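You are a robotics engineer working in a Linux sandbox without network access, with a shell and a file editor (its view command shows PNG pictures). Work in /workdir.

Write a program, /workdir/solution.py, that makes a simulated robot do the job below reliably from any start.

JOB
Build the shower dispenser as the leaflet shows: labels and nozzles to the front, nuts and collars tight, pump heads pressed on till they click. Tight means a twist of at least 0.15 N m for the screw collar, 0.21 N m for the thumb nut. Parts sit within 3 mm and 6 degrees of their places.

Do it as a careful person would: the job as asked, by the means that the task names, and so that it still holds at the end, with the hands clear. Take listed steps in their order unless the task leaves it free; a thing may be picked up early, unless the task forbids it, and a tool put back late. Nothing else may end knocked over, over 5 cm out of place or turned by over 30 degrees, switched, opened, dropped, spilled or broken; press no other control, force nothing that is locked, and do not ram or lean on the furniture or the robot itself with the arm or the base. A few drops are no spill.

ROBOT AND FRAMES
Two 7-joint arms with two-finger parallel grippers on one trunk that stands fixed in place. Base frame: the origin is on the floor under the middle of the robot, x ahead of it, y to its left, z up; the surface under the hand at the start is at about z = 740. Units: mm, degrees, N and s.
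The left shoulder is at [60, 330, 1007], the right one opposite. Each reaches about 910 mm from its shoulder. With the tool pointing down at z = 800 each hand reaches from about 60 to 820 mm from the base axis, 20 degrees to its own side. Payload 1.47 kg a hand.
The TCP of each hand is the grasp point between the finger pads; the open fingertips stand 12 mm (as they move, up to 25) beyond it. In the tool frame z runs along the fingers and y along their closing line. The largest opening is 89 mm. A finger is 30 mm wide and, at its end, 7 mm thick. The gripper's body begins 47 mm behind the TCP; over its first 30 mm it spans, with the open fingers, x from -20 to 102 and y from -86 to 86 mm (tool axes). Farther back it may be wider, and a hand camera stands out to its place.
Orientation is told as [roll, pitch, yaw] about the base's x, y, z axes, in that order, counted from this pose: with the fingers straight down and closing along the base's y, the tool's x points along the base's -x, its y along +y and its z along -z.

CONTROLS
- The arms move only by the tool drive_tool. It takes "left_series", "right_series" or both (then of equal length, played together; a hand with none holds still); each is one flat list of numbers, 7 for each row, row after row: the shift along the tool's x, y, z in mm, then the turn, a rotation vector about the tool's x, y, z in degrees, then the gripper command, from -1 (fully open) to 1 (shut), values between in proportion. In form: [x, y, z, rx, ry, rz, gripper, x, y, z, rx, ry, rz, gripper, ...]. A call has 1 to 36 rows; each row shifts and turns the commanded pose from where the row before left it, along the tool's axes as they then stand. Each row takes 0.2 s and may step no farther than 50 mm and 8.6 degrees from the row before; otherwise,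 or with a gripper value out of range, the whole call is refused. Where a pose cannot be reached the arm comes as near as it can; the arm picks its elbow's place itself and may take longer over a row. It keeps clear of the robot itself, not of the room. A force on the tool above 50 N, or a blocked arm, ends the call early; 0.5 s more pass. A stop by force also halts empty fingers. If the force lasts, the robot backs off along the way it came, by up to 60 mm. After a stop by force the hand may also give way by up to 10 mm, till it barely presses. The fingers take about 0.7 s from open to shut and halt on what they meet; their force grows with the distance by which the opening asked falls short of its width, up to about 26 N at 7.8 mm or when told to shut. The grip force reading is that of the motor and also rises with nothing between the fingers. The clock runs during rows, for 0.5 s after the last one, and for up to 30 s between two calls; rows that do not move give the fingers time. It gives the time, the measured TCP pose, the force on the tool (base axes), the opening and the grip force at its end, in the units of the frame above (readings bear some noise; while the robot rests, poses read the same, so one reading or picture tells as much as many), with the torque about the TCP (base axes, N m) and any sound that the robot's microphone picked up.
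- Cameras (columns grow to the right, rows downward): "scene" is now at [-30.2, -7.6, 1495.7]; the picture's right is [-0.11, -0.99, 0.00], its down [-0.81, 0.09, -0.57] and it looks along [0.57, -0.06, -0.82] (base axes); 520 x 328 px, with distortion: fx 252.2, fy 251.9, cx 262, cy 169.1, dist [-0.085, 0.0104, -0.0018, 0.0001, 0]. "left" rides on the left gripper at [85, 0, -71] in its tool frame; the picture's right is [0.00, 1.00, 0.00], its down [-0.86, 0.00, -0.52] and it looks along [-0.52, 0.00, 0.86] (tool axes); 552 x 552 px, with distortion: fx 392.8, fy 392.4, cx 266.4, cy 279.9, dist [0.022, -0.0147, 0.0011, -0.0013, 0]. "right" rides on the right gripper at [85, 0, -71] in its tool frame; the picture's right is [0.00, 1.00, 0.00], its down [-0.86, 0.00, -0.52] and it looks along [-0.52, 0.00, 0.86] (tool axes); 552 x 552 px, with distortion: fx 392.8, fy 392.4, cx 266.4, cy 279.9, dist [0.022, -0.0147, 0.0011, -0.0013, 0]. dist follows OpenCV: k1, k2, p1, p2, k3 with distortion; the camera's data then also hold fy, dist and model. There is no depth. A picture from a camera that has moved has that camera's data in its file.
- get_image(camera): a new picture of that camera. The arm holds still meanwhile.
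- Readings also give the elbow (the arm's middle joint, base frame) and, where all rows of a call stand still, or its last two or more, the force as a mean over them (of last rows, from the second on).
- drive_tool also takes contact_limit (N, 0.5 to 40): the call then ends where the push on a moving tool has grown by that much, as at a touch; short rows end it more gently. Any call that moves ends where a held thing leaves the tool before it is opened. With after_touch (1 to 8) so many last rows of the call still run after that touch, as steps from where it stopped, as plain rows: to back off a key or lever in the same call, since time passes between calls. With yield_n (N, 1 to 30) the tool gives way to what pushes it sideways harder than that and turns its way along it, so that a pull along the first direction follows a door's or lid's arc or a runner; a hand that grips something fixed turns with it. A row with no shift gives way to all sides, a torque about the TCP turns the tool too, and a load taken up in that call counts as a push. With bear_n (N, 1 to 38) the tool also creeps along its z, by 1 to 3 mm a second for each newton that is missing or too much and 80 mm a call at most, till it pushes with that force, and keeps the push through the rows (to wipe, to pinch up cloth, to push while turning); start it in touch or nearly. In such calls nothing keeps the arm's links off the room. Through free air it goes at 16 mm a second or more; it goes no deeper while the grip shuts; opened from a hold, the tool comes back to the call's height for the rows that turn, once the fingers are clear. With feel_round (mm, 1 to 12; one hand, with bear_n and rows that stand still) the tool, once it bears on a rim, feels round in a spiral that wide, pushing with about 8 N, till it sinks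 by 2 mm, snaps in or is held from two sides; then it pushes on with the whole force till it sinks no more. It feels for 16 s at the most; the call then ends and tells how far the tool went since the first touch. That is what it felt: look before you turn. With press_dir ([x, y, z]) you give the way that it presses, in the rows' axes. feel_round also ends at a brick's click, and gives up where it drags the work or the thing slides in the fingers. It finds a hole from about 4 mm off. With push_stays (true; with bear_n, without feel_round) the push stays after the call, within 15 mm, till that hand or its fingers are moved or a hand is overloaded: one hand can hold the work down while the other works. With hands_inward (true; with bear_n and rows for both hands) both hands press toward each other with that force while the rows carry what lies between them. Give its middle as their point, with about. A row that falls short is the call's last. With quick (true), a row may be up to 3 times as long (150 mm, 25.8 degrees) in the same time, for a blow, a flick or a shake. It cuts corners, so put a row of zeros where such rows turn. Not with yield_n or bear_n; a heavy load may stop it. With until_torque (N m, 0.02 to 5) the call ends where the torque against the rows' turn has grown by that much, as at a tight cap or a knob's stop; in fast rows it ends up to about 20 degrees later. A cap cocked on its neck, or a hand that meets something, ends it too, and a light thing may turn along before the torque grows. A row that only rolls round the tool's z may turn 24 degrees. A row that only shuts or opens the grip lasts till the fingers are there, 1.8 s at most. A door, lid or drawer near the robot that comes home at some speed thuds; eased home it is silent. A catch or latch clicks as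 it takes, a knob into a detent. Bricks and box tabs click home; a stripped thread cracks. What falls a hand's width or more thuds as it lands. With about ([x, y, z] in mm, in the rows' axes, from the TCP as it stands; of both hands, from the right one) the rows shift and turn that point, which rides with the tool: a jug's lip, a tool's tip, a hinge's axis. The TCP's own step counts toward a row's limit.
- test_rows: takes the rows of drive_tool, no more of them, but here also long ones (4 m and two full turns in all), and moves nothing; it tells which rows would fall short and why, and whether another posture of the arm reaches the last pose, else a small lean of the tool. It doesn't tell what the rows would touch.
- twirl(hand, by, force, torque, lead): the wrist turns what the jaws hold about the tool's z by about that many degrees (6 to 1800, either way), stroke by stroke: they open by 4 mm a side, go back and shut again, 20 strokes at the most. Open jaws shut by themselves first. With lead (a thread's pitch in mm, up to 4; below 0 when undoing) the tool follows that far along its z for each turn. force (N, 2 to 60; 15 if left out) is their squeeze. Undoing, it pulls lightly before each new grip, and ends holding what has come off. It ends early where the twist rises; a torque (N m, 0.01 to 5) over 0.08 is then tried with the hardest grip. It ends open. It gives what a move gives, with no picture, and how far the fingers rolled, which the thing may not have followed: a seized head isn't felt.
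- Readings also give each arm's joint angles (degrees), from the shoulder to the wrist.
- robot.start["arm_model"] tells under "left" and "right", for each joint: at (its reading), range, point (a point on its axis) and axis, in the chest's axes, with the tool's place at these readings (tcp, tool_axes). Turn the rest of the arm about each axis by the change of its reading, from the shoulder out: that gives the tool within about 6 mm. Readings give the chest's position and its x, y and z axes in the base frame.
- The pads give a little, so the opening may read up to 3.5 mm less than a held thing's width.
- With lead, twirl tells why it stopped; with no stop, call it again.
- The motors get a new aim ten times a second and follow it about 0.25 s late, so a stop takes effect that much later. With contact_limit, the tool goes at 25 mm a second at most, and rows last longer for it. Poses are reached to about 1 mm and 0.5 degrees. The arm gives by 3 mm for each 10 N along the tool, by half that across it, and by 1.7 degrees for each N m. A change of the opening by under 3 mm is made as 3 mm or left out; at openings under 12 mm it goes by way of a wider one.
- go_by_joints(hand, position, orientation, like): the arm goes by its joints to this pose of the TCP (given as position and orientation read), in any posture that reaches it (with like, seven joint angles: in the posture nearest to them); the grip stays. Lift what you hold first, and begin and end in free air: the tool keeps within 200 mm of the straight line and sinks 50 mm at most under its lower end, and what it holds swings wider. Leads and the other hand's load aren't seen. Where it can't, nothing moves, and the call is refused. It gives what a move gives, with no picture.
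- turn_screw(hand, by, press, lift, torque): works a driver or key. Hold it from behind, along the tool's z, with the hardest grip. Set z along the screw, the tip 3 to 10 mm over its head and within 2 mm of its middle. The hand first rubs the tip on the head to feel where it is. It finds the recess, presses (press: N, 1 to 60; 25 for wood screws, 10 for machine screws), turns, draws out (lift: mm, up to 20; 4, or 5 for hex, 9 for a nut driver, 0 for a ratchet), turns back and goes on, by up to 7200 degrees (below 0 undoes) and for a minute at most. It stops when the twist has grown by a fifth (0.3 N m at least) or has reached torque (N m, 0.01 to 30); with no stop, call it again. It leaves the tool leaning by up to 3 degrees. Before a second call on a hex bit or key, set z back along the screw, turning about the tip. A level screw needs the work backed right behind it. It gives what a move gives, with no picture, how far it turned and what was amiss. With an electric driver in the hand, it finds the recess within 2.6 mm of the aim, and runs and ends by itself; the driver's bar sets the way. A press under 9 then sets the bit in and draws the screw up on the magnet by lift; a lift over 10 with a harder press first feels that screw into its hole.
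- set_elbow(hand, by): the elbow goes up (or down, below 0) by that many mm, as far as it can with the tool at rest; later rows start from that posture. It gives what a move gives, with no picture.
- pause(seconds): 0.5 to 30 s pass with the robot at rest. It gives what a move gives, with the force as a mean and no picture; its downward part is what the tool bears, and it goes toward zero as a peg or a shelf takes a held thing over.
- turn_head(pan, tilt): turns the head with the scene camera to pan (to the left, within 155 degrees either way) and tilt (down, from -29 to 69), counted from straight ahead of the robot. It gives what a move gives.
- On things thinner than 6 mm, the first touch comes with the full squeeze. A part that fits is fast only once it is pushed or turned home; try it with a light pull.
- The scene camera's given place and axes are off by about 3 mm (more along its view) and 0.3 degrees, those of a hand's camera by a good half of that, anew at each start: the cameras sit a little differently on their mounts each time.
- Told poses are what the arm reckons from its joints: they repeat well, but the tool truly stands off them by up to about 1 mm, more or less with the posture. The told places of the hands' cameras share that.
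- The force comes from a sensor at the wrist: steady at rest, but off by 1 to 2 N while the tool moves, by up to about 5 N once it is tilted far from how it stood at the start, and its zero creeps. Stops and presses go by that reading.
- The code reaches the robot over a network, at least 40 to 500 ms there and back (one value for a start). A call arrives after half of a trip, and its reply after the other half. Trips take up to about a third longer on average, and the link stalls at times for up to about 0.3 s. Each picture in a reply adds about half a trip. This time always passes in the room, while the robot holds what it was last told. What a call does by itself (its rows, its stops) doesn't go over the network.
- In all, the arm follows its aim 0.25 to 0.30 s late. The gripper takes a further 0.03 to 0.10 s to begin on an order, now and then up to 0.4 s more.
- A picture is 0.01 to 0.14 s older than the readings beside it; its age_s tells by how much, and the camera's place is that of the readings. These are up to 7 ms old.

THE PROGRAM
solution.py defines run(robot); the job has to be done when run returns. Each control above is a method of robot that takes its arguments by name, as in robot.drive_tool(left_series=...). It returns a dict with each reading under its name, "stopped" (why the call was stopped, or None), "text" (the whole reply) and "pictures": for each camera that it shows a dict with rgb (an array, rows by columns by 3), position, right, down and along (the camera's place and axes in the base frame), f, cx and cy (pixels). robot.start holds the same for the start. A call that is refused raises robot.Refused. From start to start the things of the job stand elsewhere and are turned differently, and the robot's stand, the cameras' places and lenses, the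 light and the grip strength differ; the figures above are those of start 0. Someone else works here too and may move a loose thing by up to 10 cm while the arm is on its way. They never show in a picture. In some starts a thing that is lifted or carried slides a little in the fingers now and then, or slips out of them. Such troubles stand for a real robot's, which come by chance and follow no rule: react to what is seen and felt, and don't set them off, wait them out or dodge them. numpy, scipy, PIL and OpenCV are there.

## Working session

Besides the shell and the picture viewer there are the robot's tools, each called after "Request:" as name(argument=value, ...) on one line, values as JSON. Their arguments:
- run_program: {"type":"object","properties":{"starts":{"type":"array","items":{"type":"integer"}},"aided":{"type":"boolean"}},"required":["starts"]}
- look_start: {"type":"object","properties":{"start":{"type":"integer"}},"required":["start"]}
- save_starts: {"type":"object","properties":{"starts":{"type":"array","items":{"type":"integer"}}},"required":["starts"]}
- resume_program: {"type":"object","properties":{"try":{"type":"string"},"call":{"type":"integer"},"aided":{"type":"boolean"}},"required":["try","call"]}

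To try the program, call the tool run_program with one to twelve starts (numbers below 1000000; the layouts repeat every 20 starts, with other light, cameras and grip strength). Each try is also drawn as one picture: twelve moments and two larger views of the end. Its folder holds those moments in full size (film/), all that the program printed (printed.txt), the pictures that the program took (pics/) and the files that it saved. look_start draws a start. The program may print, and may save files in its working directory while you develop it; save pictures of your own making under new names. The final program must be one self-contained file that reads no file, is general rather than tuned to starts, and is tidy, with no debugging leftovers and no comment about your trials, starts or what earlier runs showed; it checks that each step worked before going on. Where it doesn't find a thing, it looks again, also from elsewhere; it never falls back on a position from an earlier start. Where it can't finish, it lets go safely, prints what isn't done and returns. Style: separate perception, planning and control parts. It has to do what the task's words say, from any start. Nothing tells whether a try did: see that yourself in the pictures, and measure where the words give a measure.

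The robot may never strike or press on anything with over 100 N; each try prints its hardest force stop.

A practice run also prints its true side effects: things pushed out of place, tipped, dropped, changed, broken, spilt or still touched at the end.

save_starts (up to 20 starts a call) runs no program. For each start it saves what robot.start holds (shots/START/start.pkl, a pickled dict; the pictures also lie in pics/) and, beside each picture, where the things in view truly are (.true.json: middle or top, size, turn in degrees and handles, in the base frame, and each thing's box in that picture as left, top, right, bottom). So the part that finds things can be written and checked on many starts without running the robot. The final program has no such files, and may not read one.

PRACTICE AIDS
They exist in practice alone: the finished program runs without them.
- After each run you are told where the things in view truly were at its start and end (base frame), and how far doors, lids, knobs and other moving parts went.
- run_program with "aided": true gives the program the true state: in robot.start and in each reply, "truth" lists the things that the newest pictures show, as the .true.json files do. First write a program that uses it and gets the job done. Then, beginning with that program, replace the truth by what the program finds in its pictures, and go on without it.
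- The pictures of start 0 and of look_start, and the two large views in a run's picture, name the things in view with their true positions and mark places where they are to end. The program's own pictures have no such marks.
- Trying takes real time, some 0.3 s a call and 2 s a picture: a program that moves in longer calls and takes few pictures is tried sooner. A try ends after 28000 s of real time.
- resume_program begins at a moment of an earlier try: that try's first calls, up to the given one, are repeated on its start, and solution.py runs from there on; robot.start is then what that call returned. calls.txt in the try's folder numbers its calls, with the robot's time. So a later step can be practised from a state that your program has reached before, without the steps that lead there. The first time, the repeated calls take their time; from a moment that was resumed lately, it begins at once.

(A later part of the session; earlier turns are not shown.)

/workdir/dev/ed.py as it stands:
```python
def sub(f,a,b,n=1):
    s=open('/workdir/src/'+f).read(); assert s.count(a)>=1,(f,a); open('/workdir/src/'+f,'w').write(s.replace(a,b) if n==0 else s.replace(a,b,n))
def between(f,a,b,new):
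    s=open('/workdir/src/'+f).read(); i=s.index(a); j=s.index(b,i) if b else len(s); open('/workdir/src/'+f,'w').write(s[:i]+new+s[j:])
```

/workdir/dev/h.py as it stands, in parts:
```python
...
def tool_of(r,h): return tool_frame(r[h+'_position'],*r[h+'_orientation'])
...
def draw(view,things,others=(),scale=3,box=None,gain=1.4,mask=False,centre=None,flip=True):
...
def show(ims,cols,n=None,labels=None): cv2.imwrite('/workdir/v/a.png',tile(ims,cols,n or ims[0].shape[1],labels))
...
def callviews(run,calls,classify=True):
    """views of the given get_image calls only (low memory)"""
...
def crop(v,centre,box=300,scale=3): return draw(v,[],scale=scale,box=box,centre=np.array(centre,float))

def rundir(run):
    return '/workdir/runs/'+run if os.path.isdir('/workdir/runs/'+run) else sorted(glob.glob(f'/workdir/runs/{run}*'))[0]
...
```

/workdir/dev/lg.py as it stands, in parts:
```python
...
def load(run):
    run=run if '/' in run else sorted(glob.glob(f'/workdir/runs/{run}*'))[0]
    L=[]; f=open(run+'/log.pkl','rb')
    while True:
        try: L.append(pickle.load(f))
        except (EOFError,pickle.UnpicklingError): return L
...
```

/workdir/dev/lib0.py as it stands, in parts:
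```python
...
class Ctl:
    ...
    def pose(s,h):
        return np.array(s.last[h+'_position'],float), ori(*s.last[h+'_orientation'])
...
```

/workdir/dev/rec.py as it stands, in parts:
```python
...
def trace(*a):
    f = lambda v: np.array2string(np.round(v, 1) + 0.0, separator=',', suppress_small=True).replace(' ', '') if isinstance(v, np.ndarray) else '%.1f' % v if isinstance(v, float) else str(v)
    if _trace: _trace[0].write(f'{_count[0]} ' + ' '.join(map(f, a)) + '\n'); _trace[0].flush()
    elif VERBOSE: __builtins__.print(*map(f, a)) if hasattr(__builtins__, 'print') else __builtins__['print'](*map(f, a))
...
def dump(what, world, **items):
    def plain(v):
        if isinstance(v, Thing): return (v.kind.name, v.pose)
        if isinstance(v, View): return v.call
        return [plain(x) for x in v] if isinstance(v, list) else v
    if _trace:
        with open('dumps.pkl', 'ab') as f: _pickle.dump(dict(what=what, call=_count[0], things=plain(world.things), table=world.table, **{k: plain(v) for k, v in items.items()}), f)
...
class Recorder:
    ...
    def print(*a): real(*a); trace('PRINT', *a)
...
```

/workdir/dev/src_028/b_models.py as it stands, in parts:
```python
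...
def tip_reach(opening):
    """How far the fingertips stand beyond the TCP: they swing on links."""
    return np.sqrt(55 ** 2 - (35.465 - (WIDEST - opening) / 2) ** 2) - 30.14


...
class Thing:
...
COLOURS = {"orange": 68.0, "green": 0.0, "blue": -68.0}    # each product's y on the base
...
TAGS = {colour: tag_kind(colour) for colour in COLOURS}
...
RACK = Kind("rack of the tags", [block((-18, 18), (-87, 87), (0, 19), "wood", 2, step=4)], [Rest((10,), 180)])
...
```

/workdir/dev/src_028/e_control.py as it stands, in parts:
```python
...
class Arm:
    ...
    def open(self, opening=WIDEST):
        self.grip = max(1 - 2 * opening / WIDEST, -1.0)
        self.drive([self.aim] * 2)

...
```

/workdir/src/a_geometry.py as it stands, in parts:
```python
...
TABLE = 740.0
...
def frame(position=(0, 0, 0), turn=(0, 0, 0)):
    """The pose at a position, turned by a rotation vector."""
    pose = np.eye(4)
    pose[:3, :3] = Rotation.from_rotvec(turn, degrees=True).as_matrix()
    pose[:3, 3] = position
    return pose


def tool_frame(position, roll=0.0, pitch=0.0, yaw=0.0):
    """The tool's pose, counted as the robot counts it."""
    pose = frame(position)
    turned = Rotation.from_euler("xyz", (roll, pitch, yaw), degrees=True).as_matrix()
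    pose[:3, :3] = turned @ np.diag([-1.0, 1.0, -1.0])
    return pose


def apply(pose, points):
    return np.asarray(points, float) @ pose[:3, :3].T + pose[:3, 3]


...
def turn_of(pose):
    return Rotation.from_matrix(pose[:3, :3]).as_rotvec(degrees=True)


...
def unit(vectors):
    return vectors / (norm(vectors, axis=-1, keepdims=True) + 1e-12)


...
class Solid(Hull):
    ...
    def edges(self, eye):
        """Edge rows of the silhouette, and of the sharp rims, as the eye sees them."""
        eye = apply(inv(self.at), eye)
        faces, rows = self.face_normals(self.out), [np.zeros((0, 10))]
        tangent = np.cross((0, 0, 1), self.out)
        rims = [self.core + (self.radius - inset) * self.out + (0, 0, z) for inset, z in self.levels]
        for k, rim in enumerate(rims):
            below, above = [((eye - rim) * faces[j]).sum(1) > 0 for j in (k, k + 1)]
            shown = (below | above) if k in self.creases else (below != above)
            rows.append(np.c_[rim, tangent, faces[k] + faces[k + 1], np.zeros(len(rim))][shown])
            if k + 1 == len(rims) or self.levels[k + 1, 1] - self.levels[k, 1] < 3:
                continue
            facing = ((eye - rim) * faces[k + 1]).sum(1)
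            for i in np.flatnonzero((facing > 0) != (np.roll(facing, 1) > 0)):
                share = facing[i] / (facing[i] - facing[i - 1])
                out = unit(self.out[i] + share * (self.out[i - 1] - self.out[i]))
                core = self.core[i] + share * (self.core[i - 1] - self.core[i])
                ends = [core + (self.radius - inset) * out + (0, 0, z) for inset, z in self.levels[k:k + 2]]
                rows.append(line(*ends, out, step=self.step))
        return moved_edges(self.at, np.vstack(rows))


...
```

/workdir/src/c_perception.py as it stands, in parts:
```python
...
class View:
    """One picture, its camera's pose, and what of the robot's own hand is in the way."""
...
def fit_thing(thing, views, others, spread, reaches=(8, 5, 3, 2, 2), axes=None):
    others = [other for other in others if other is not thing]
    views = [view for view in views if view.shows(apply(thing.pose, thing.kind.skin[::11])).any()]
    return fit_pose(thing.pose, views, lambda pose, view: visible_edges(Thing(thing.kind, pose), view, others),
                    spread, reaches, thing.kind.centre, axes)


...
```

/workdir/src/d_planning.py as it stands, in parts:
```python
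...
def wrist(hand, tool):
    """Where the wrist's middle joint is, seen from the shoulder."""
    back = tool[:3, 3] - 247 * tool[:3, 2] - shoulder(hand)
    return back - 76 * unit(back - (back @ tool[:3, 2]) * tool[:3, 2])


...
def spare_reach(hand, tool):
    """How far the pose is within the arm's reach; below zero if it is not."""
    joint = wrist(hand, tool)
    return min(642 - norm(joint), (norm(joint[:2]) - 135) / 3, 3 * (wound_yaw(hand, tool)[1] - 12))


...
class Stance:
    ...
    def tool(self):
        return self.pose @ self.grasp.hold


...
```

View /workdir/runs/029_start28/film.png

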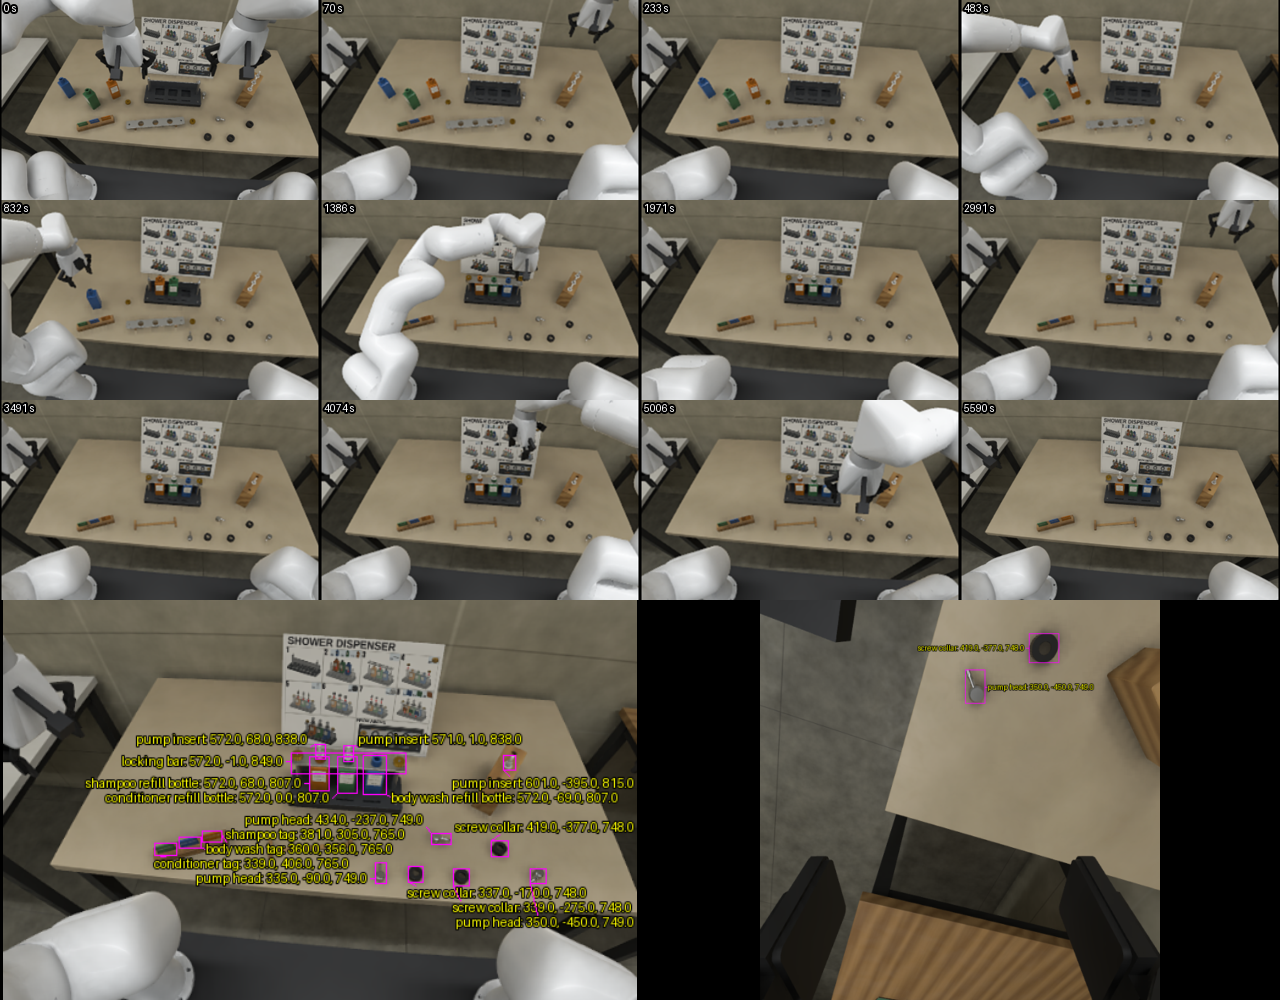

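```bash
cd /workdir; awk '$1>=519 && $1<=680' runs/029_start6/trace.txt | grep "twirl\|PRINT\|PLAN\|touch\|seek\|identify\|confirm\|width" | cut -c1-230; echo; awk '$1>=336 && $1<=495' runs/029_start14/trace.txt | grep "twirl\|PRINT\|PLAN\|touch\|seek\|identify\|confirm\|width" | cut -c1-230;
```

```text
519 PLAN right thumb nut left 5.0 [609.6,218.8,747.] 0.0 tilt -15.0
540 width 27.3 [0.3,0.3,0.6,0.1,0.,0.]
561 touch h=6.3 [0.1,-0.2] [1.4,0.1,0.4] 
567 twirl None 930.0 883.9 
568 twirl None 890.0 881.6 
569 twirl None 720.0 880.9 
570 twirl None 362.0 881.5 
571 twirl the arm has no room for the strokes 2.0 881.6 
572 twirl the arm has no room for the strokes 2.0 881.7 
573 twirl the arm has no room for the strokes 2.0 881.7 
574 twirl the arm has no room for the strokes 2.0 881.8 
575 twirl the arm has no room for the strokes 3.0 881.9 
575 PRINT Trouble: the right thumb nut does not get tight.
635 PLAN right thumb nut right 0.0 [621.9,-72.1,864.8] 0.1 tilt 0.0
658 width 27.3 [0.2,0.1,0.7,0.3,-0.3,-0.5]
665 touch h=4.8 [1.4,-0.1] [1.,0.4,0.9] 
666 twirl None 673.0 884.6 
667 twirl the twist at the wrist rose to the torque asked for 325.0 884.8 
670 confirm 0.88 64 [-0.3,0.6,0.6,0.,0.,0.]
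674 PLAN insert of the orange bottle right 3.9 [595.5,-363.8,815.5] 0.0 tilt -15.0

336 PLAN right thumb nut left 7.1 [656.7,147.9,747.] 0.0 tilt -30.0
353 width 27.6 [-0.5,0.1,-0.1,0.1,0.2,0.1]
370 touch h=12.1 [-0.4,0.4] [0.,-0.3,-0.3] 
371 touch h=6.1 [-0.4,0.5] [1.,-0.4,-0.2] 
379 twirl None 310.0 890.0 
380 twirl the grip shut on nothing 40.0 898.2 
381 twirl the jaws are shut, and hold nothing 0.0 898.4 
382 twirl the jaws are shut, and hold nothing 0.0 898.4 
383 twirl the jaws are shut, and hold nothing 0.0 898.4 
384 twirl the jaws are shut, and hold nothing 0.0 898.4 
385 twirl the jaws are shut, and hold nothing 0.0 898.4 
386 twirl the jaws are shut, and hold nothing 0.0 898.4 
387 twirl the jaws are shut, and hold nothing 0.0 898.4 
388 twirl the jaws are shut, and hold nothing 0.0 898.4 
389 twirl the jaws are shut, and hold nothing 0.0 898.4 
390 twirl the jaws are shut, and hold nothing 0.0 898.4 
391 twirl the jaws are shut, and hold nothing 0.0 898.4 
392 twirl the jaws are shut, and hold nothing 0.0 898.4 
393 twirl the jaws are shut, and hold nothing 0.0 898.4 
394 twirl the jaws are shut, and hold nothing 0.0 898.4 
395 twirl the jaws are shut, and hold nothing 0.0 898.4 
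396 twirl the jaws are shut, and hold nothing 0.0 898.4 
396 PRINT Trouble: the right thumb nut does not get tight.
456 PLAN right thumb nut right 0.3 [672.8,-172.1,864.6] 0.0 tilt 0.0
479 width 27.9 [0.,0.4,0.6,0.2,0.2,-0.1]
486 touch h=4.3 [1.4,0.8] [1.2,0.8,0.6] 
487 twirl None 1210.0 878.8 
488 twirl the twist at the wrist rose to the torque asked for 626.0 877.6 
491 confirm 0.98 50 [0.1,0.3,0.3,0.,0.,0.]
495 PLAN insert of the orange bottle right 2.3 [716.2,-445.7,815.5] 0.0 tilt -15.0
```

```bash
cd /workdir; awk '$1>=1199 && $1<=1500' runs/029_start6/trace.txt | grep -v "still\|built\|short" | cut -c1-170 | head -64
```

```text
1199 PLAN orange tag left 11.4 [428.5,354.8,765.] 0.0 tilt -32.0
1204 sight 0.87 0.88 109 [0.1,-0.2,0.,0.,0.,-1.7]
1210 sight 0.90 0.92 109 [-0.2,0.,-0.1,0.,0.,0.9]
1217 sight 0.91 0.96 107 [0.,0.,0.,0.,0.,0.3]
1222 width 42.0 [0.5,-0.2,-0.2,-0.3,-0.2,0.6]
1224 gripped 0.77 [-0.3,0.,0.7] [1.3,-0.1,0.,0.,0.,3.7]
1225 route [[438, 359, 850], [414, 290, 850], [543, 140, 850], [552, 129, 860], [562, 117, 860], [562, 117, 838]]
1232 held 0.80 0.86 108 [-1.8,0.,-2.9,0.,0.,0.] [-0.1,-0.1,-3.5] [0.,-2.4,0.6]
1236 held 0.76 0.85 108 [-1.5,0.1,0.4,0.,0.,0.] [-0.1,0.,-0.1] [-0.1,-2.4,0.7]
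1237 touch h=14.9 [-0.5,0.] [2.8,0.2,0.] 
1238 touch h=14.8 [0.,-0.7] [2.6,0.6,-0.1] 
1239 felt None
1239 touch h=10.4 [2.5,0.1] [1.8,1.4,6.1] 
1243 held 0.47 0.82 93 [-15.1,1.1,5.6,0.,0.,-0.1] [-0.7,-0.2,0.5] [-0.1,10.4,1.]
1247 touch h=15.2 [-2.5,0.1] [3.6,0.2,-0.2] 
1248 touch h=14.7 [-2.1,-0.4] [3.9,0.4,0.2] 
1249 felt None
1249 touch h=9.6 [-5.5,-2.1] [1.9,-3.5,8.8] 
1256 held 0.71 0.73 75 [-3.4,0.3,5.,0.1,0.,-0.1] [-0.1,0.,4.5] [-0.1,0.2,0.6]
1258 touch h=14.0 [2.6,-0.4] [4.,0.8,-0.3] 
1259 touch h=13.8 [2.4,-0.5] [3.2,0.4,0.7] 
1260 felt None
1260 touch h=9.6 [0.2,-1.7] [6.4,-1.8,5.9] 
1267 held 0.78 0.76 94 [-4.3,0.2,-4.3,0.1,0.,-0.1] [-0.2,-0.1,-4.9] [0.,1.1,0.]
1272 touch h=4.7 [0.6,0.] [3.3,0.7,-0.3] 
1276 confirm 0.27 109 [0.3,-1.5,2.3,0.,0.,-0.9]
1276 PRINT Trouble: the orange tag does not sit in its place.
1335 seek orange tag 36.9 [574.4,117.8,763.8] 90.0
1359 identify orange tag [(39, 89, 763), (39, 89, 763), (34, 89, 763), (34, 89, 763)] [(39, 90, 764), (39, 90, 764), (39, 90, 764)]
1359 survey 23 []
1359 label [np.float64(0.000806771448344179), np.float64(-0.0366094312330949), np.float64(0.9681707656153056), np.float64(-0.06961551969335078)]
1359 PRINT Trouble: there is no way to take the orange tag to its place.
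1413 seek orange tag 35.0 [574.4,118.1,763.8] 90.0
1437 identify orange tag [(36, 89, 763), (36, 89, 763), (32, 89, 763), (32, 89, 763)] [(36, 90, 763), (36, 90, 763), (36, 90, 763)]
1437 survey 23 []
1437 label [np.float64(0.0019012959832445109), np.float64(-0.010426635538604012), np.float64(0.9701474144336393), np.float64(-0.043374856478832546)]
1437 PRINT Trouble: there is no way to take the orange tag to its place.
1491 seek orange tag 34.6 [574.4,118.2,763.8] 90.0
```

```bash
cd /workdir; cat > /tmp/q.py <<'EOF'
exec(open('/workdir/dev/h.py').read())
def calls(run,want):
    f=open(rundir(run)+'/log.pkl','rb')
    for i in range(max(want)+1):
        n,kw,r=pickle.load(f)
        if i in want: yield i,n,kw,r
for run,w in (('029_start6',[566,567,568,569,570,571]),('029_start14',[378,379,380])):
    for i,n,kw,r in calls(run,w):
        print(i,n,np.round(r['left_position'],0),np.round(r['left_orientation'],0),np.round(r['left_joint angles'],0),round(spare_reach('left',tool_of(r,'left'))),r['stopped'])
print([j['range'] for j in pickle.load(open(rundir('029_start6')+'/log.pkl','rb'))[2]['arm_model']['left']['joints']])
# all twirls
import collections
for run in sorted(glob.glob('/workdir/runs/02[69]_*')):
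    f=open(run+'/log.pkl','rb'); last=None; out=[]; prev=None
    while True:
        try: n,kw,r=pickle.load(f)
        except EOFError: break
        if n=='twirl' and prev!='twirl':
            h=kw['hand']; T=tool_of(last,h); out.append(f"{h[0]}{642-norm(wrist(h,T)):.0f}/{last[h+'_joint angles'][3]:.0f}/{last[h+'_joint angles'][6]:.0f}:{r.get('fingers rolled',0):.0f}")
        if isinstance(r,dict) and 'left_position' in r: last=r
        prev=n
    print(run[-11:],' '.join(out))
EOF
python3 /tmp/q.py
```

```text
566 drive_tool [621. -72. 886.] [-0.  0.  0.] [  12.   65.   61.   50.  -52.   86. -126.] 15 None
567 twirl [622. -72. 884.] [ -1.   0. -30.] [  18.   57.   37.   52.  -31.   79. -163.] -21 None
568 twirl [622. -72. 882.] [ -0.   0. -21.] [  21.   56.   31.   51.  -26.   78. -156.] 7 None
569 twirl [621. -72. 881.] [  0.   0. -23.] [  21.   56.   31.   52.  -26.   78. -157.] 2 None
570 twirl [621. -70. 882.] [ -0.   0. -53.] [   8.   72.   78.   50.  -69.   93. -176.] 17 None
571 twirl [620. -70. 882.] [  0.   0. -54.] [   8.   73.   79.   50.  -70.   93. -176.] 17 the arm has no room for the strokes
378 drive_tool [ 676. -172.  889.] [  0. -21. -14.] [  34.   74.   40.   24.  -51.   70. -142.] -6 None
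379 twirl [ 664. -170.  890.] [ -1. -21. -11.] [  42.   82.   19.    4.  -30.   76. -146.] 2 None
380 twirl [ 661. -170.  898.] [  2.  20. 169.] [ 42.  82.  10.   3. -20.  77.  32.] 3 the grip shut on nothingTraceback (most recent call last):
  File "/tmp/q.py", line 10, in <module>
    print([j['range'] for j in pickle.load(open(rundir('029_start6')+'/log.pkl','rb'))[2]['arm_model']['left']['joints']])
                               ~~~~~~~~~~~~~~~~~~~~~~~~~~~~~~~~~~~~~~~~~~~~~~~~~~~~~~~~~~~~~~~~~~~~~~~~~~~~~~~^^^^^^^^^^
KeyError: 'joints'
```

```bash
cd /workdir; python3 - <<'EOF'
import glob,re
for f in sorted(glob.glob('runs/02[269]_*/trace.txt')):
    cur=None
    for l in open(f):
        p=l.split()
        if len(p)<2: continue
        if p[1] in('PLAN','RELAY'):
            if cur: print(' '.join(cur)[:200])
            cur=[f[5:8]+'_'+f.split('start')[1].split('/')[0],p[0],p[2][0],p[4][0],p[-1][:3]] if p[3]=='tag' and p[1]=='PLAN' else None; n=0
        elif cur and n<2:
            if p[1]=='gripped': cur+=['G',p[2][1:]]
            if p[1]=='held' and len(cur)<13: v=eval(p[5]); cur+=[p[2][1:]+'/'+p[3][1:],f'({v[0]},{v[2]})','r%.1f'%eval(p[7])[1]]
            if p[1]=='touch': cur.append(p[2]); n+=1
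    if cur: print(' '.join(cur)[:200])
EOF
```

```text
026_14 908 o l -32 G .72 .77/.80 (-2.1,0.7) r1.8 .79/.89 (-1.6,0.6) r12.2 h=0.2
026_14 956 g l -32 G .72 .79/.80 (0.5,-1.0) r2.1 .77/.81 (-1.5,1.4) r0.7 h=16.0 h=-0.9
026_14 1001 b l -32 G .68 .77/.81 (-1.3,0.5) r1.0 .80/.79 (-1.0,0.3) r0.4 h=4.3
026_20 866 o l -32 G .70 .88/.00 (-1.9,0.6) r-2.1 .86/.86 (-1.1,0.5) r0.3 h=15.9 h=-0.4
026_20 913 g l -32 G .97 .79/.82 (0.8,-0.7) r2.0 .77/.77 (-0.1,0.8) r-0.6 h=15.5 h=-0.1
026_20 967 b l -32 G .00 .78/.89 (-3.6,0.3) r10.3 .63/.76 (-5.5,2.4) r5.6 h=15.6 h=-0.1
026_29 765 o l -32 G .97 .69/.80 (-1.8,-4.1) r1.9 .89/.95 (0.0,-0.4) r-1.2 h=0.2
026_29 819 g l -32 G .00 .58/.66 (-0.8,-3.5) r7.4 .94/.95 (0.1,-2.1) r-1.6 h=0.4
026_29 863 b l -32 G .93 .94/.83 (-3.8,-3.0) r5.4 .92/.92 (-3.3,1.3) r0.4 h=15.4 h=11.0
029_14 938 o l -32 G .68 .85/.88 (-1.8,0.6) r1.0 .81/.85 (-1.3,0.4) r0.9 h=6.6
029_14 989 g l -32 G .71 .79/.79 (0.0,-0.8) r1.7 .73/.69 (-1.3,1.5) r0.6 h=15.6 h=16.2
029_14 1040 b l -32 G .71 .88/.89 (-3.2,0.2) r8.0 .80/.80 (-3.1,1.1) r4.8 h=15.3 h=15.3
029_17 965 o l -32 G .70 .81/.82 (-2.2,1.0) r0.6 .85/.85 (-1.4,0.5) r0.0 h=0.7
029_17 1012 g l -32 G .72 .74/.78 (-2.3,0.8) r0.9 .75/.77 (-2.1,0.8) r1.3 h=14.7 h=14.7
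029_17 1058 b l -32 G .66 .68/.78 (-4.6,1.3) r10.1 .74/.82 (-4.5,1.5) r9.8 h=14.3 h=14.3
029_2 793 o l -32 G .87 .60/.94 (1.3,-0.7) r-3.2 .93/.94 (0.3,-0.2) r-0.2 h=15.5 h=0.3
029_2 849 g l -32 G .93 .58/.69 (-1.5,-3.8) r2.4 .76/.79 (-1.3,-1.3) r1.4 h=14.4 h=13.9
029_2 903 b l -32 G .91 .61/.72 (-3.7,1.0) r4.4 .63/.83 (-3.2,1.2) r9.3 h=15.9 h=15.9
029_29 721 o l -32 G .99 .78/.81 (-0.8,0.6) r1.4 .79/.80 (-0.2,0.1) r0.3 h=0.8
029_29 769 g l -32 G .00 .84/.83 (-0.9,0.5) r0.6 .84/.86 (-0.5,0.2) r-0.6 h=0.5
029_29 813 b l -32 G .98 .90/.76 (-4.0,-3.6) r6.2 .89/.91 (-3.2,1.2) r1.7 h=15.4 h=15.4
029_6 1199 o l -32 G .77 .80/.86 (-1.8,-2.9) r-2.4 .76/.85 (-1.5,0.4) r-2.4 h=14.9 h=14.8
```

```bash
cd /workdir; awk '$1>=1058 && $1<=1100' runs/029_start17/trace.txt | cut -c1-150; cat > /tmp/q.py <<'EOF'
exec(open('/workdir/dev/h.py').read())
import subprocess
run='029_start17'
L=[l.split() for l in open(rundir(run)+'/trace.txt')]
cs=[int(l[0]) for l in L if len(l)>1 and l[1] in('gripped','held') and int(l[0])>=965]
print(cs)
cs=cs[:9]
V=callviews(run,cs)
ims=[]
for c in cs:
    v=V[c]; ims.append(crop(v,apply(v.tool,(0,0,22)),box=400,scale=2))
show(ims,3)
EOF
python3 /tmp/q.py
```

```text
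1058 PLAN blue tag left 4.8 [483.6,336.2,765.] 0.0 tilt -32.0
1063 sight 0.97 0.97 109 [2.5,2.,0.4,0.,0.,0.5]
1069 sight 0.84 0.85 109 [0.5,0.2,-0.5,0.,0.,-0.6]
1076 sight 0.76 0.76 103 [0.8,0.5,-0.7,0.,0.,0.]
1078 width 42.0 [0.4,-0.9,0.3,-0.1,0.1,0.1]
1080 gripped 0.66 [0.1,0.1,0.6] [0.9,0.,0.,0.,0.,-4.4]
1081 route [[478, 335, 827], [423, 316, 827], [517, 60, 827], [523, 42, 837], [530, 24, 837], [537, 5, 847], [543, -13, 847], [550, -31, 867], [564, -
1090 held 0.68 0.78 93 [-4.6,0.1,1.3,0.1,0.,-0.1] [-0.2,0.4,-0.2] [-0.2,10.1,0.4]
1090 built 0.69 396 [2.,0.2,-2.2,0.,0.,0.1]
1094 held 0.74 0.82 93 [-4.5,-0.1,1.5,0.1,0.,-0.1] [-0.2,0.2,0.] [-0.2,9.8,0.4]
1094 built 0.63 707 [2.9,0.6,-2.2,0.,0.,0.]
1098 touch h=14.3 [-0.1,0.] [0.3,-1.5,0.9] 
1099 touch h=14.3 [0.,-0.3] [0.,-1.3,1.1] 
1100 felt None
1100 touch h=13.8 [-7.,-6.7] [1.,-3.1,6.7] 
[989, 996, 999, 1035, 1044, 1047, 1080, 1090, 1094, 1107, 1117]
```

View /workdir/v/a.png

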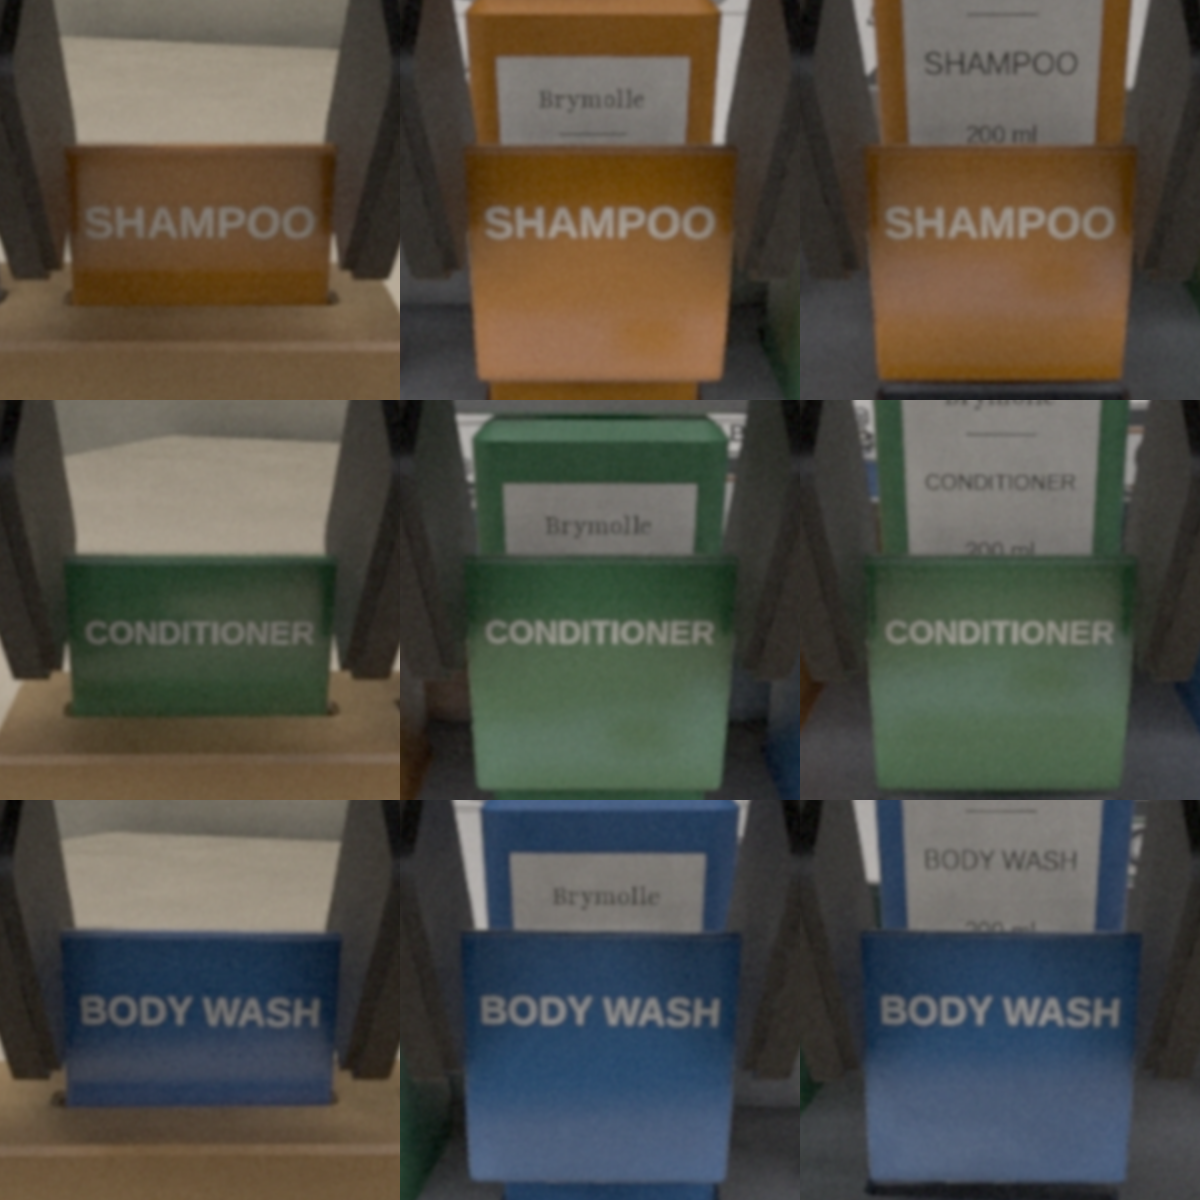

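```bash
cd /workdir; grep -h -A4 "PLAN .* tag" runs/029_start{17,14,29,2}/trace.txt | grep "PLAN\|sight" | awk '/PLAN/{printf "\n%s %s ",$1,$3} /sight/{printf "%s %s %s | ",$3,$5,$6}'; echo; cat > /tmp/q.py <<'EOF'
exec(open('/workdir/dev/h.py').read())
run='029_start17'
L=[l.split() for l in open(rundir(run)+'/trace.txt')]
cs=[int(l[0]) for l in L if len(l)>1 and l[1] in('sight',) and int(l[0])>=965]
cs=cs[:3]+cs[6:9]
V=callviews(run,cs)
ims=[]
R=Thing(RACK,frame((483.6,336.2,TABLE),(0,0,25)))
for c,k,p in zip(cs,['orange']*3+['blue']*3,[(506.5,286.3)]*3+[(483.6,336.2)]*3):
    v=V[c]; t=Thing(TAGS[k],frame((*p,745),(0,0,25))); ims.append(draw(v,[t],[R],scale=3,box=440))
show(ims,3)
EOF
python3 /tmp/q.py
```

```text
965 orange 0.95 109 [0.3,0.9,-0.4,0.,0.,0.1] | 0.88 109 [0.5,0.2,-0.4,0.,0.,0.3] | 0.82 107 [0.2,0.2,-0.3,0.,0.,-0.3] | 
1012 green 0.89 109 [0.3,1.,-0.5,0.,0.,-0.1] | 0.84 109 [0.5,0.4,-0.5,0.,0.,1.] | 0.78 105 [0.6,0.4,-0.6,0.,0.,-1.1] | 
1058 blue 0.97 109 [2.5,2.,0.4,0.,0.,0.5] | 0.84 109 [0.5,0.2,-0.5,0.,0.,-0.6] | 0.76 103 [0.8,0.5,-0.7,0.,0.,0.] | 
938 orange 0.98 109 [0.7,-0.5,-0.7,0.,0.,-0.3] | 0.88 109 [0.7,0.4,-0.7,0.,0.,0.1] | 0.77 103 [0.7,0.2,-0.6,0.,0.,0.] | 
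989 green 0.97 109 [0.8,-0.4,-0.7,0.,0.,0.1] | 0.90 109 [0.6,0.3,-0.8,0.,0.,-0.2] | 0.86 103 [0.7,0.3,-0.5,0.,0.,-0.1] | 
1040 blue 0.96 109 [2.9,0.6,-0.2,0.,0.,-0.3] | 0.92 109 [0.2,0.,-0.1,0.,0.,0.3] | 0.87 105 [0.3,0.1,-0.2,0.,0.,0.] | 
721 orange 0.94 109 [0.4,-0.5,-0.2,0.,0.,-0.1] | 0.91 109 [-0.4,0.,-0.4,0.,0.,-0.1] | 0.87 105 [0.5,0.2,0.3,0.,0.,0.4] | 
769 green 0.96 109 [-0.3,-0.3,-0.3,0.,0.,0.4] | 0.91 109 [-0.4,-0.1,-0.3,0.,0.,-0.4] | 0.94 105 [0.,0.,0.,0.,0.,-0.1] | 
813 blue 0.91 109 [-3.,-1.1,0.1,0.,0.,-0.3] | 0.85 109 [0.3,0.,0.3,0.,0.,-0.4] | 0.85 105 [-0.2,0.,-0.1,0.,0.,0.8] | 
793 orange 0.91 109 [-0.1,0.2,-0.5,0.,0.,0.1] | 0.94 109 [-0.4,-0.1,-0.3,0.,0.,0.] | 0.93 107 [0.,0.,0.,0.,0.,0.3] | 
849 green 0.96 109 [-2.3,0.3,-0.3,0.,0.,-1.3] | 0.95 109 [0.,-0.1,0.,0.,0.,-0.1] | 0.93 105 [-0.1,0.,-0.1,0.,0.,-0.1] | 
903 blue 0.98 109 [-6.,0.2,0.2,0.,0.,-1.5] | 0.92 109 [-0.3,0.,-0.2,0.,0.,0.3] | 0.88 105 [0.5,0.1,0.2,0.,0.,-0.3] | 
```

View /workdir/v/a.png

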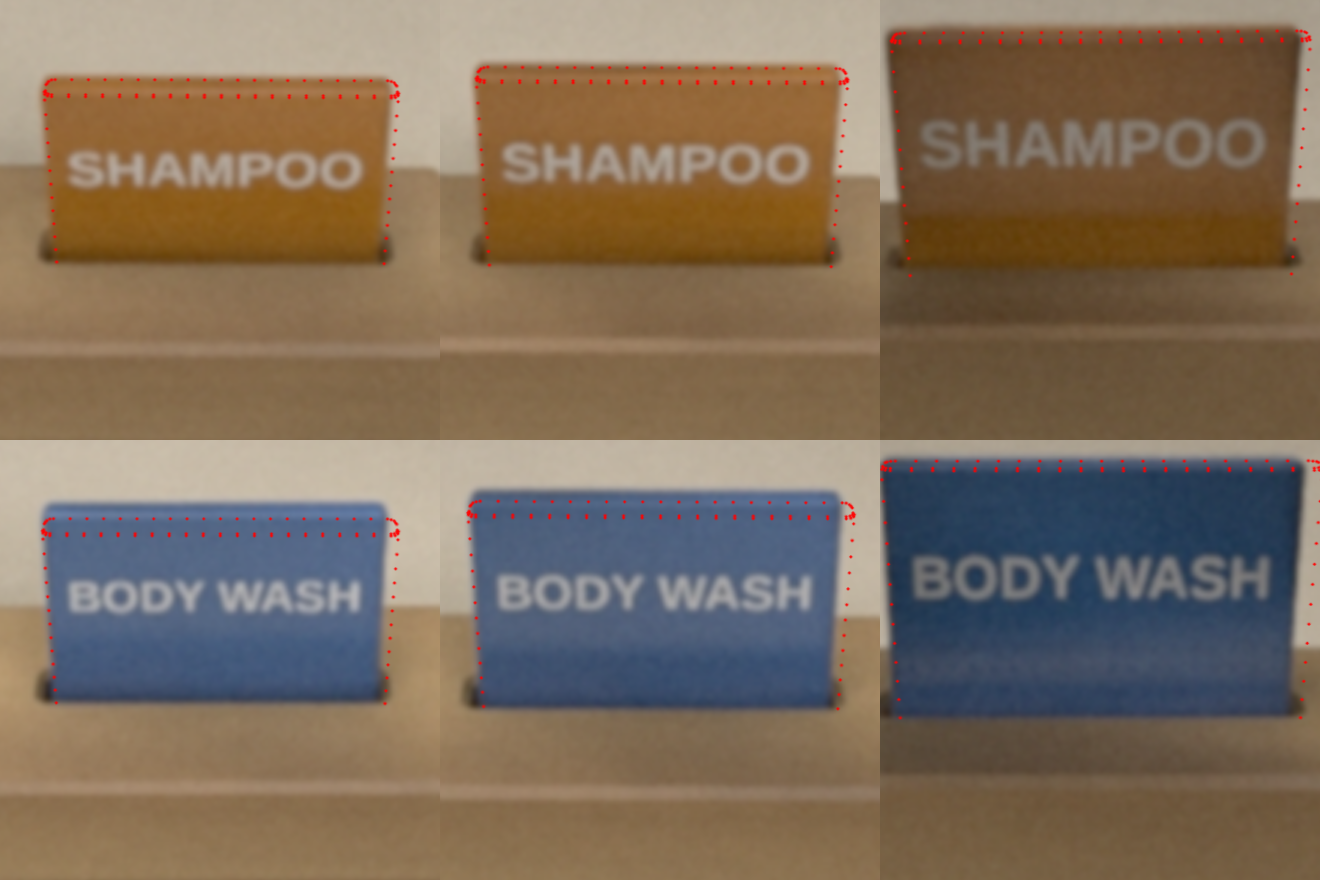

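```bash
cd /workdir; cat > /tmp/mk.py <<'EOF'
exec(open('/workdir/dev/h.py').read())
cases=[]
BASES={'026_start14':(672,-50),'026_start20':(572,-50),'026_start29':(522,0),'029_start14':(672,-50),'029_start17':(622,0),'029_start2':(572,-50),'029_start29':(522,0),'029_start6':(622,50)}
for run,b in BASES.items():
    L=[l.split() for l in open(rundir(run)+'/trace.txt')]; cur=None; C=[]
    for p in L:
        if len(p)<2: continue
        if p[1] in('PLAN','RELAY'):
            cur=dict(run=run,colour=p[2],hand=p[4],held=[],touch=[],sights=[],base=b) if p[3]=='tag' and p[1]=='PLAN' else None
            if cur: C.append(cur)
        elif cur and p[1]=='held' and not cur['touch']: cur['held'].append(int(p[0]))
        elif cur and p[1]=='sight': cur['sights'].append(int(p[0]))
        elif cur and p[1]=='gripped': cur['gripped']=int(p[0])
        elif cur and p[1]=='touch': cur['touch'].append((int(p[0]),p[2]))
    C=[c for c in C if c['touch']]
    V=callviews(run,[i for c in C for i in c['held']+[c['gripped']]+c['sights']],False)
    f=open(rundir(run)+'/log.pkl','rb'); want={c['touch'][0][0]:c for c in C}
    for i in range(max(want)+1):
        n,kw,r=pickle.load(f)
        if i in want: want[i]['tool']=tool_of(r,want[i]['hand'])
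    for c in C:
        pack=lambda v:{k:getattr(v,k) for k in v.__dict__}
        c['held']=[pack(V[i]) for i in c['held']]; c['gripped']=pack(V[c['gripped']]); c['sights']=[pack(V[i]) for i in c['sights']]
    cases+=C
pickle.dump(cases,open('/tmp/tags.pkl','wb'))
EOF
python3 /tmp/mk.py; cat > /tmp/q.py <<'EOF'
exec(open('/workdir/dev/h.py').read())
def un(d): v=View.__new__(View); v.__dict__.update(d); return v
def one(c):
    cv2.setNumThreads(1)
    k=TAGS[c['colour']]; hold=tool_frame((0,0,34),0,-32,0)@frame((0,0,7-tip_reach(42))); out=[]
    for v in map(un,c['held']):
        t=Thing(k,v.tool@inv(hold)); fits=[]
        for a in (-8,-4,0,4,8):
          for x,z in ((0,0),(-3,0),(3,0),(0,-3)):
            b=Thing(k,frame((x,0,z))@t.pose@frame((0,0,34),(0,a,0))@frame((0,0,-34)))
            fits.append(fit_thing(b,[v],[],(5,0.5,5,0.5,6,1),(8,5,3,2,2),v.tool))
        fits.sort(key=lambda f:-f.support); f=fits[0]
        P=np.array([(c['tool']@inv(v.tool)@g.pose)[:3,3]-(c['base'][0]-48,c['base'][1]+COLOURS[c['colour']],762) for g in fits[:5]])
        out.append(f"{f.support:.2f} r{turn_of(inv(t.pose)@f.pose)[1]:5.1f} {P[0]} sd{P[:,0].std():.1f}")
    return f"{c['run'][1:3]}_{c['run'][9:]:2} {c['colour'][0]} "+' | '.join(out)+' '+' '.join(x[1] for x in c['touch'][:2])
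np.set_printoptions(precision=1,sign=' ')
from multiprocessing import Pool
print('\n'.join(Pool(2).map(one,pickle.load(open('/tmp/tags.pkl','rb')))))
EOF
OMP_NUM_THREADS=1 python3 /tmp/q.py
```

```text
26_14 o 0.80 r  2.1 [ -1.5  -0.4 -15.4] sd0.0 | 0.84 r  1.4 [ -1.2  -0.4 -15.4] sd0.0 h=0.2
26_14 g 0.81 r  2.0 [-2.4 -0.2  0.4] sd0.0 | 0.81 r  0.4 [-1.9 -0.3  0.5] sd1.9 h=16.0 h=-0.9
26_14 b 0.81 r  0.8 [ -1.5  -0.4 -11.4] sd0.4 | 0.82 r 11.2 [  1.2   0.2 -13. ] sd3.3 h=4.3
26_20 o 1.00 r -2.0 [-2.1 -1.3 -0.3] sd0.4 | 0.85 r  0.0 [-2.6 -1.3  0.4] sd0.0 h=15.9 h=-0.4
26_20 g 0.84 r  1.8 [-1.9 -0.7 -0.3] sd0.0 | 0.80 r 13.7 [-10.1  -0.1   0.2] sd3.7 h=15.5 h=-0.1
26_20 b 0.89 r 11.2 [ 0.5 -0.3 -0.9] sd0.0 | 0.81 r  7.0 [-0.2 -0.5 -0.5] sd0.0 h=15.6 h=-0.1
26_29 o 0.66 r -0.2 [  0.    0.1 -13.7] sd0.3 | 0.59 r  1.5 [-0.2  0.  -8.3] sd0.3 h=0.2
26_29 g 0.59 r  0.2 [-1.3  0.4 -8.5] sd0.1 | 0.52 r -3.0 [ -0.3   0.4 -10.4] sd0.6 h=0.4
26_29 b 0.82 r  5.4 [-4.   0.5  0.9] sd0.5 | 0.83 r  5.2 [-3.7  0.5  0.9] sd1.4 h=15.4 h=11.0
29_14 o 0.94 r -2.4 [-0.5  0.7 -9.4] sd0.4 | 1.00 r -3.7 [-0.3  0.8 -9.4] sd0.3 h=6.6
29_14 g 0.79 r  1.5 [-1.6 -0.5 -0.2] sd0.0 | 0.76 r 10.9 [-4.4 -0.6 -0.5] sd3.0 h=15.6 h=16.2
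29_14 b 0.95 r 10.0 [-3.3  0.5  0.1] sd0.0 | 0.90 r  9.0 [-3.1  0.4  0.1] sd0.2 h=15.3 h=15.3
29_17 o 0.99 r -4.2 [  0.   -0.3 -15.1] sd0.5 | 0.86 r -0.3 [ -0.4  -0.3 -14.8] sd0.0 h=0.7
29_17 g 0.79 r  0.5 [-4.   0.6 -0.6] sd0.0 | 0.77 r  1.0 [-3.9  0.6 -0.7] sd0.0 h=14.7 h=14.7
29_17 b 0.86 r 10.8 [-6.2 -1.  -1.6] sd0.2 | 0.88 r  9.9 [-6.4 -0.4 -1.5] sd0.1 h=14.3 h=14.3
29_2  o 0.94 r -3.8 [-0.1 -1.  -0.3] sd0.4 | 0.78 r  0.9 [-0.8 -1.   0. ] sd0.0 h=15.5 h=0.3
29_2  g 0.47 r -0.1 [-0.6  0.1  2.2] sd0.2 | 0.48 r 10.4 [-4.9  0.4  2.7] sd2.5 h=14.4 h=13.9
29_2  b 0.80 r  5.3 [-1.7 -0.2  0.3] sd0.1 | 0.87 r  7.1 [-1.1 -0.1 -0. ] sd0.2 h=15.9 h=15.9
29_29 o 0.94 r -3.4 [  0.6   0.5 -15.4] sd0.4 | 0.90 r -3.6 [  1.1   0.5 -15.5] sd1.8 h=0.8
29_29 g 0.97 r -3.4 [  0.6   0.2 -15.8] sd0.3 | 0.89 r -3.8 [  1.1   0.2 -15.9] sd0.4 h=0.5
29_29 b 0.76 r  6.2 [-3.7  0.5  0.8] sd0.6 | 0.91 r  1.5 [-2.5  0.4  0.3] sd0.9 h=15.4 h=15.4
29_6  o 0.81 r  2.2 [-3.3  0.8  0.1] sd0.3 | 0.79 r  2.0 [-3.3  0.7  0.2] sd0.0 h=14.9 h=14.8
```

```bash
cd /workdir; cat > /tmp/e1.py <<'EOF'
exec(open('/workdir/dev/ed.py').read())
sub('a_geometry.py','''            shown = (below | above) if k in self.creases else (below != above)
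''','''            is_sharp = k in self.creases and abs(unit(eye - rim.mean(0))[2]) > 0.3
            shown = (below | above) if is_sharp else (below != above)
''')
EOF
python3 /tmp/e1.py; OMP_NUM_THREADS=1 python3 /tmp/q.py
```

```text
26_14 o 1.00 r -1.6 [ -0.6  -0.4 -15.8] sd0.0 | 1.00 r -2.3 [ -0.3  -0.4 -15.9] sd0.0 h=0.2
26_14 g 0.94 r -1.2 [-1.6 -0.2  0. ] sd0.0 | 0.94 r -3.5 [-1.  -0.3  0.1] sd0.1 h=16.0 h=-0.9
26_14 b 1.00 r -3.4 [ -0.6  -0.4 -11.7] sd0.0 | 0.94 r -3.9 [ -0.2  -0.3 -11.8] sd0.0 h=4.3
26_20 o 1.00 r -2.0 [-2.1 -1.3 -0.2] sd0.0 | 1.00 r -3.8 [-1.6 -1.3 -0.1] sd0.0 h=15.9 h=-0.4
26_20 g 1.00 r -1.9 [-0.8 -0.8 -0.9] sd0.0 | 0.91 r -4.4 [ 0.3 -0.7 -0.8] sd0.0 h=15.5 h=-0.1
26_20 b 0.95 r  1.9 [ 0.4 -0.5 -0.6] sd0.0 | 0.93 r  2.1 [ 0.4 -0.6 -0.6] sd0.0 h=15.6 h=-0.1
26_29 o 0.62 r -0.9 [ 0.1  0.  -9.9] sd0.2 | 0.77 r  4.1 [ -1.3   0.1 -14.6] sd0.8 h=0.2
26_29 g 0.82 r  5.8 [ -3.2   0.6 -14.3] sd0.8 | 0.64 r  1.0 [-1.4  0.4 -8.7] sd0.5 h=0.4
26_29 b 1.00 r  2.1 [-3.2  0.5  0.6] sd0.7 | 0.97 r  1.6 [-2.9  0.5  0.5] sd0.5 h=15.4 h=11.0
29_14 o 1.00 r -3.7 [-0.5  0.8 -9.3] sd0.1 | 1.00 r -4.3 [-0.3  0.8 -9.3] sd0.1 h=6.6
29_14 g 0.89 r -1.3 [-0.9 -0.5 -0.5] sd0.0 | 0.83 r -3.9 [-0.2 -0.5 -0.3] sd0.4 h=15.6 h=16.2
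29_14 b 1.00 r  1.0 [-3.2  0.3  0.3] sd0.0 | 1.00 r  0.8 [-3.   0.3  0.3] sd0.0 h=15.3 h=15.3
29_17 o 1.00 r -3.3 [ -0.1  -0.3 -15.1] sd0.0 | 1.00 r -4.3 [  0.5  -0.3 -15.2] sd0.0 h=0.7
29_17 g 0.98 r -3.3 [-3.   0.6 -1.1] sd0.0 | 0.95 r -2.7 [-2.9  0.6 -1.2] sd0.0 h=14.7 h=14.7
29_17 b 0.98 r  0.0 [-6.8 -0.7 -1. ] sd0.1 | 1.00 r -0.5 [-6.7 -0.6 -1. ] sd0.1 h=14.3 h=14.3
29_2  o 0.96 r -2.5 [-0.3 -1.  -0.3] sd0.0 | 0.93 r -2.2 [ 0.  -1.  -0.5] sd0.0 h=15.5 h=0.3
29_2  g 0.82 r  4.9 [-2.1  0.1  1. ] sd0.7 | 0.60 r  9.0 [-3.9  0.3  2.2] sd1.8 h=14.4 h=13.9
29_2  b 0.93 r  1.1 [-1.1 -0.2  0.1] sd0.0 | 0.93 r  1.1 [-0.9 -0.2  0. ] sd0.1 h=15.9 h=15.9
29_29 o 1.00 r -2.3 [  0.7   0.5 -15.5] sd0.1 | 0.95 r -3.7 [  1.1   0.5 -15.5] sd0.0 h=0.8
29_29 g 1.00 r -3.2 [  0.6   0.1 -15.7] sd0.0 | 0.97 r -3.2 [  1.2   0.2 -16. ] sd0.0 h=0.5
29_29 b 0.91 r  3.3 [-3.   0.5  0.5] sd0.5 | 0.86 r  2.6 [-2.7  0.5  0.4] sd0.8 h=15.4 h=15.4
29_6  o 0.96 r -1.7 [-2.4  0.7 -0.3] sd3.4 | 0.93 r -1.7 [-2.2  0.7 -0.3] sd0.0 h=14.9 h=14.8
```

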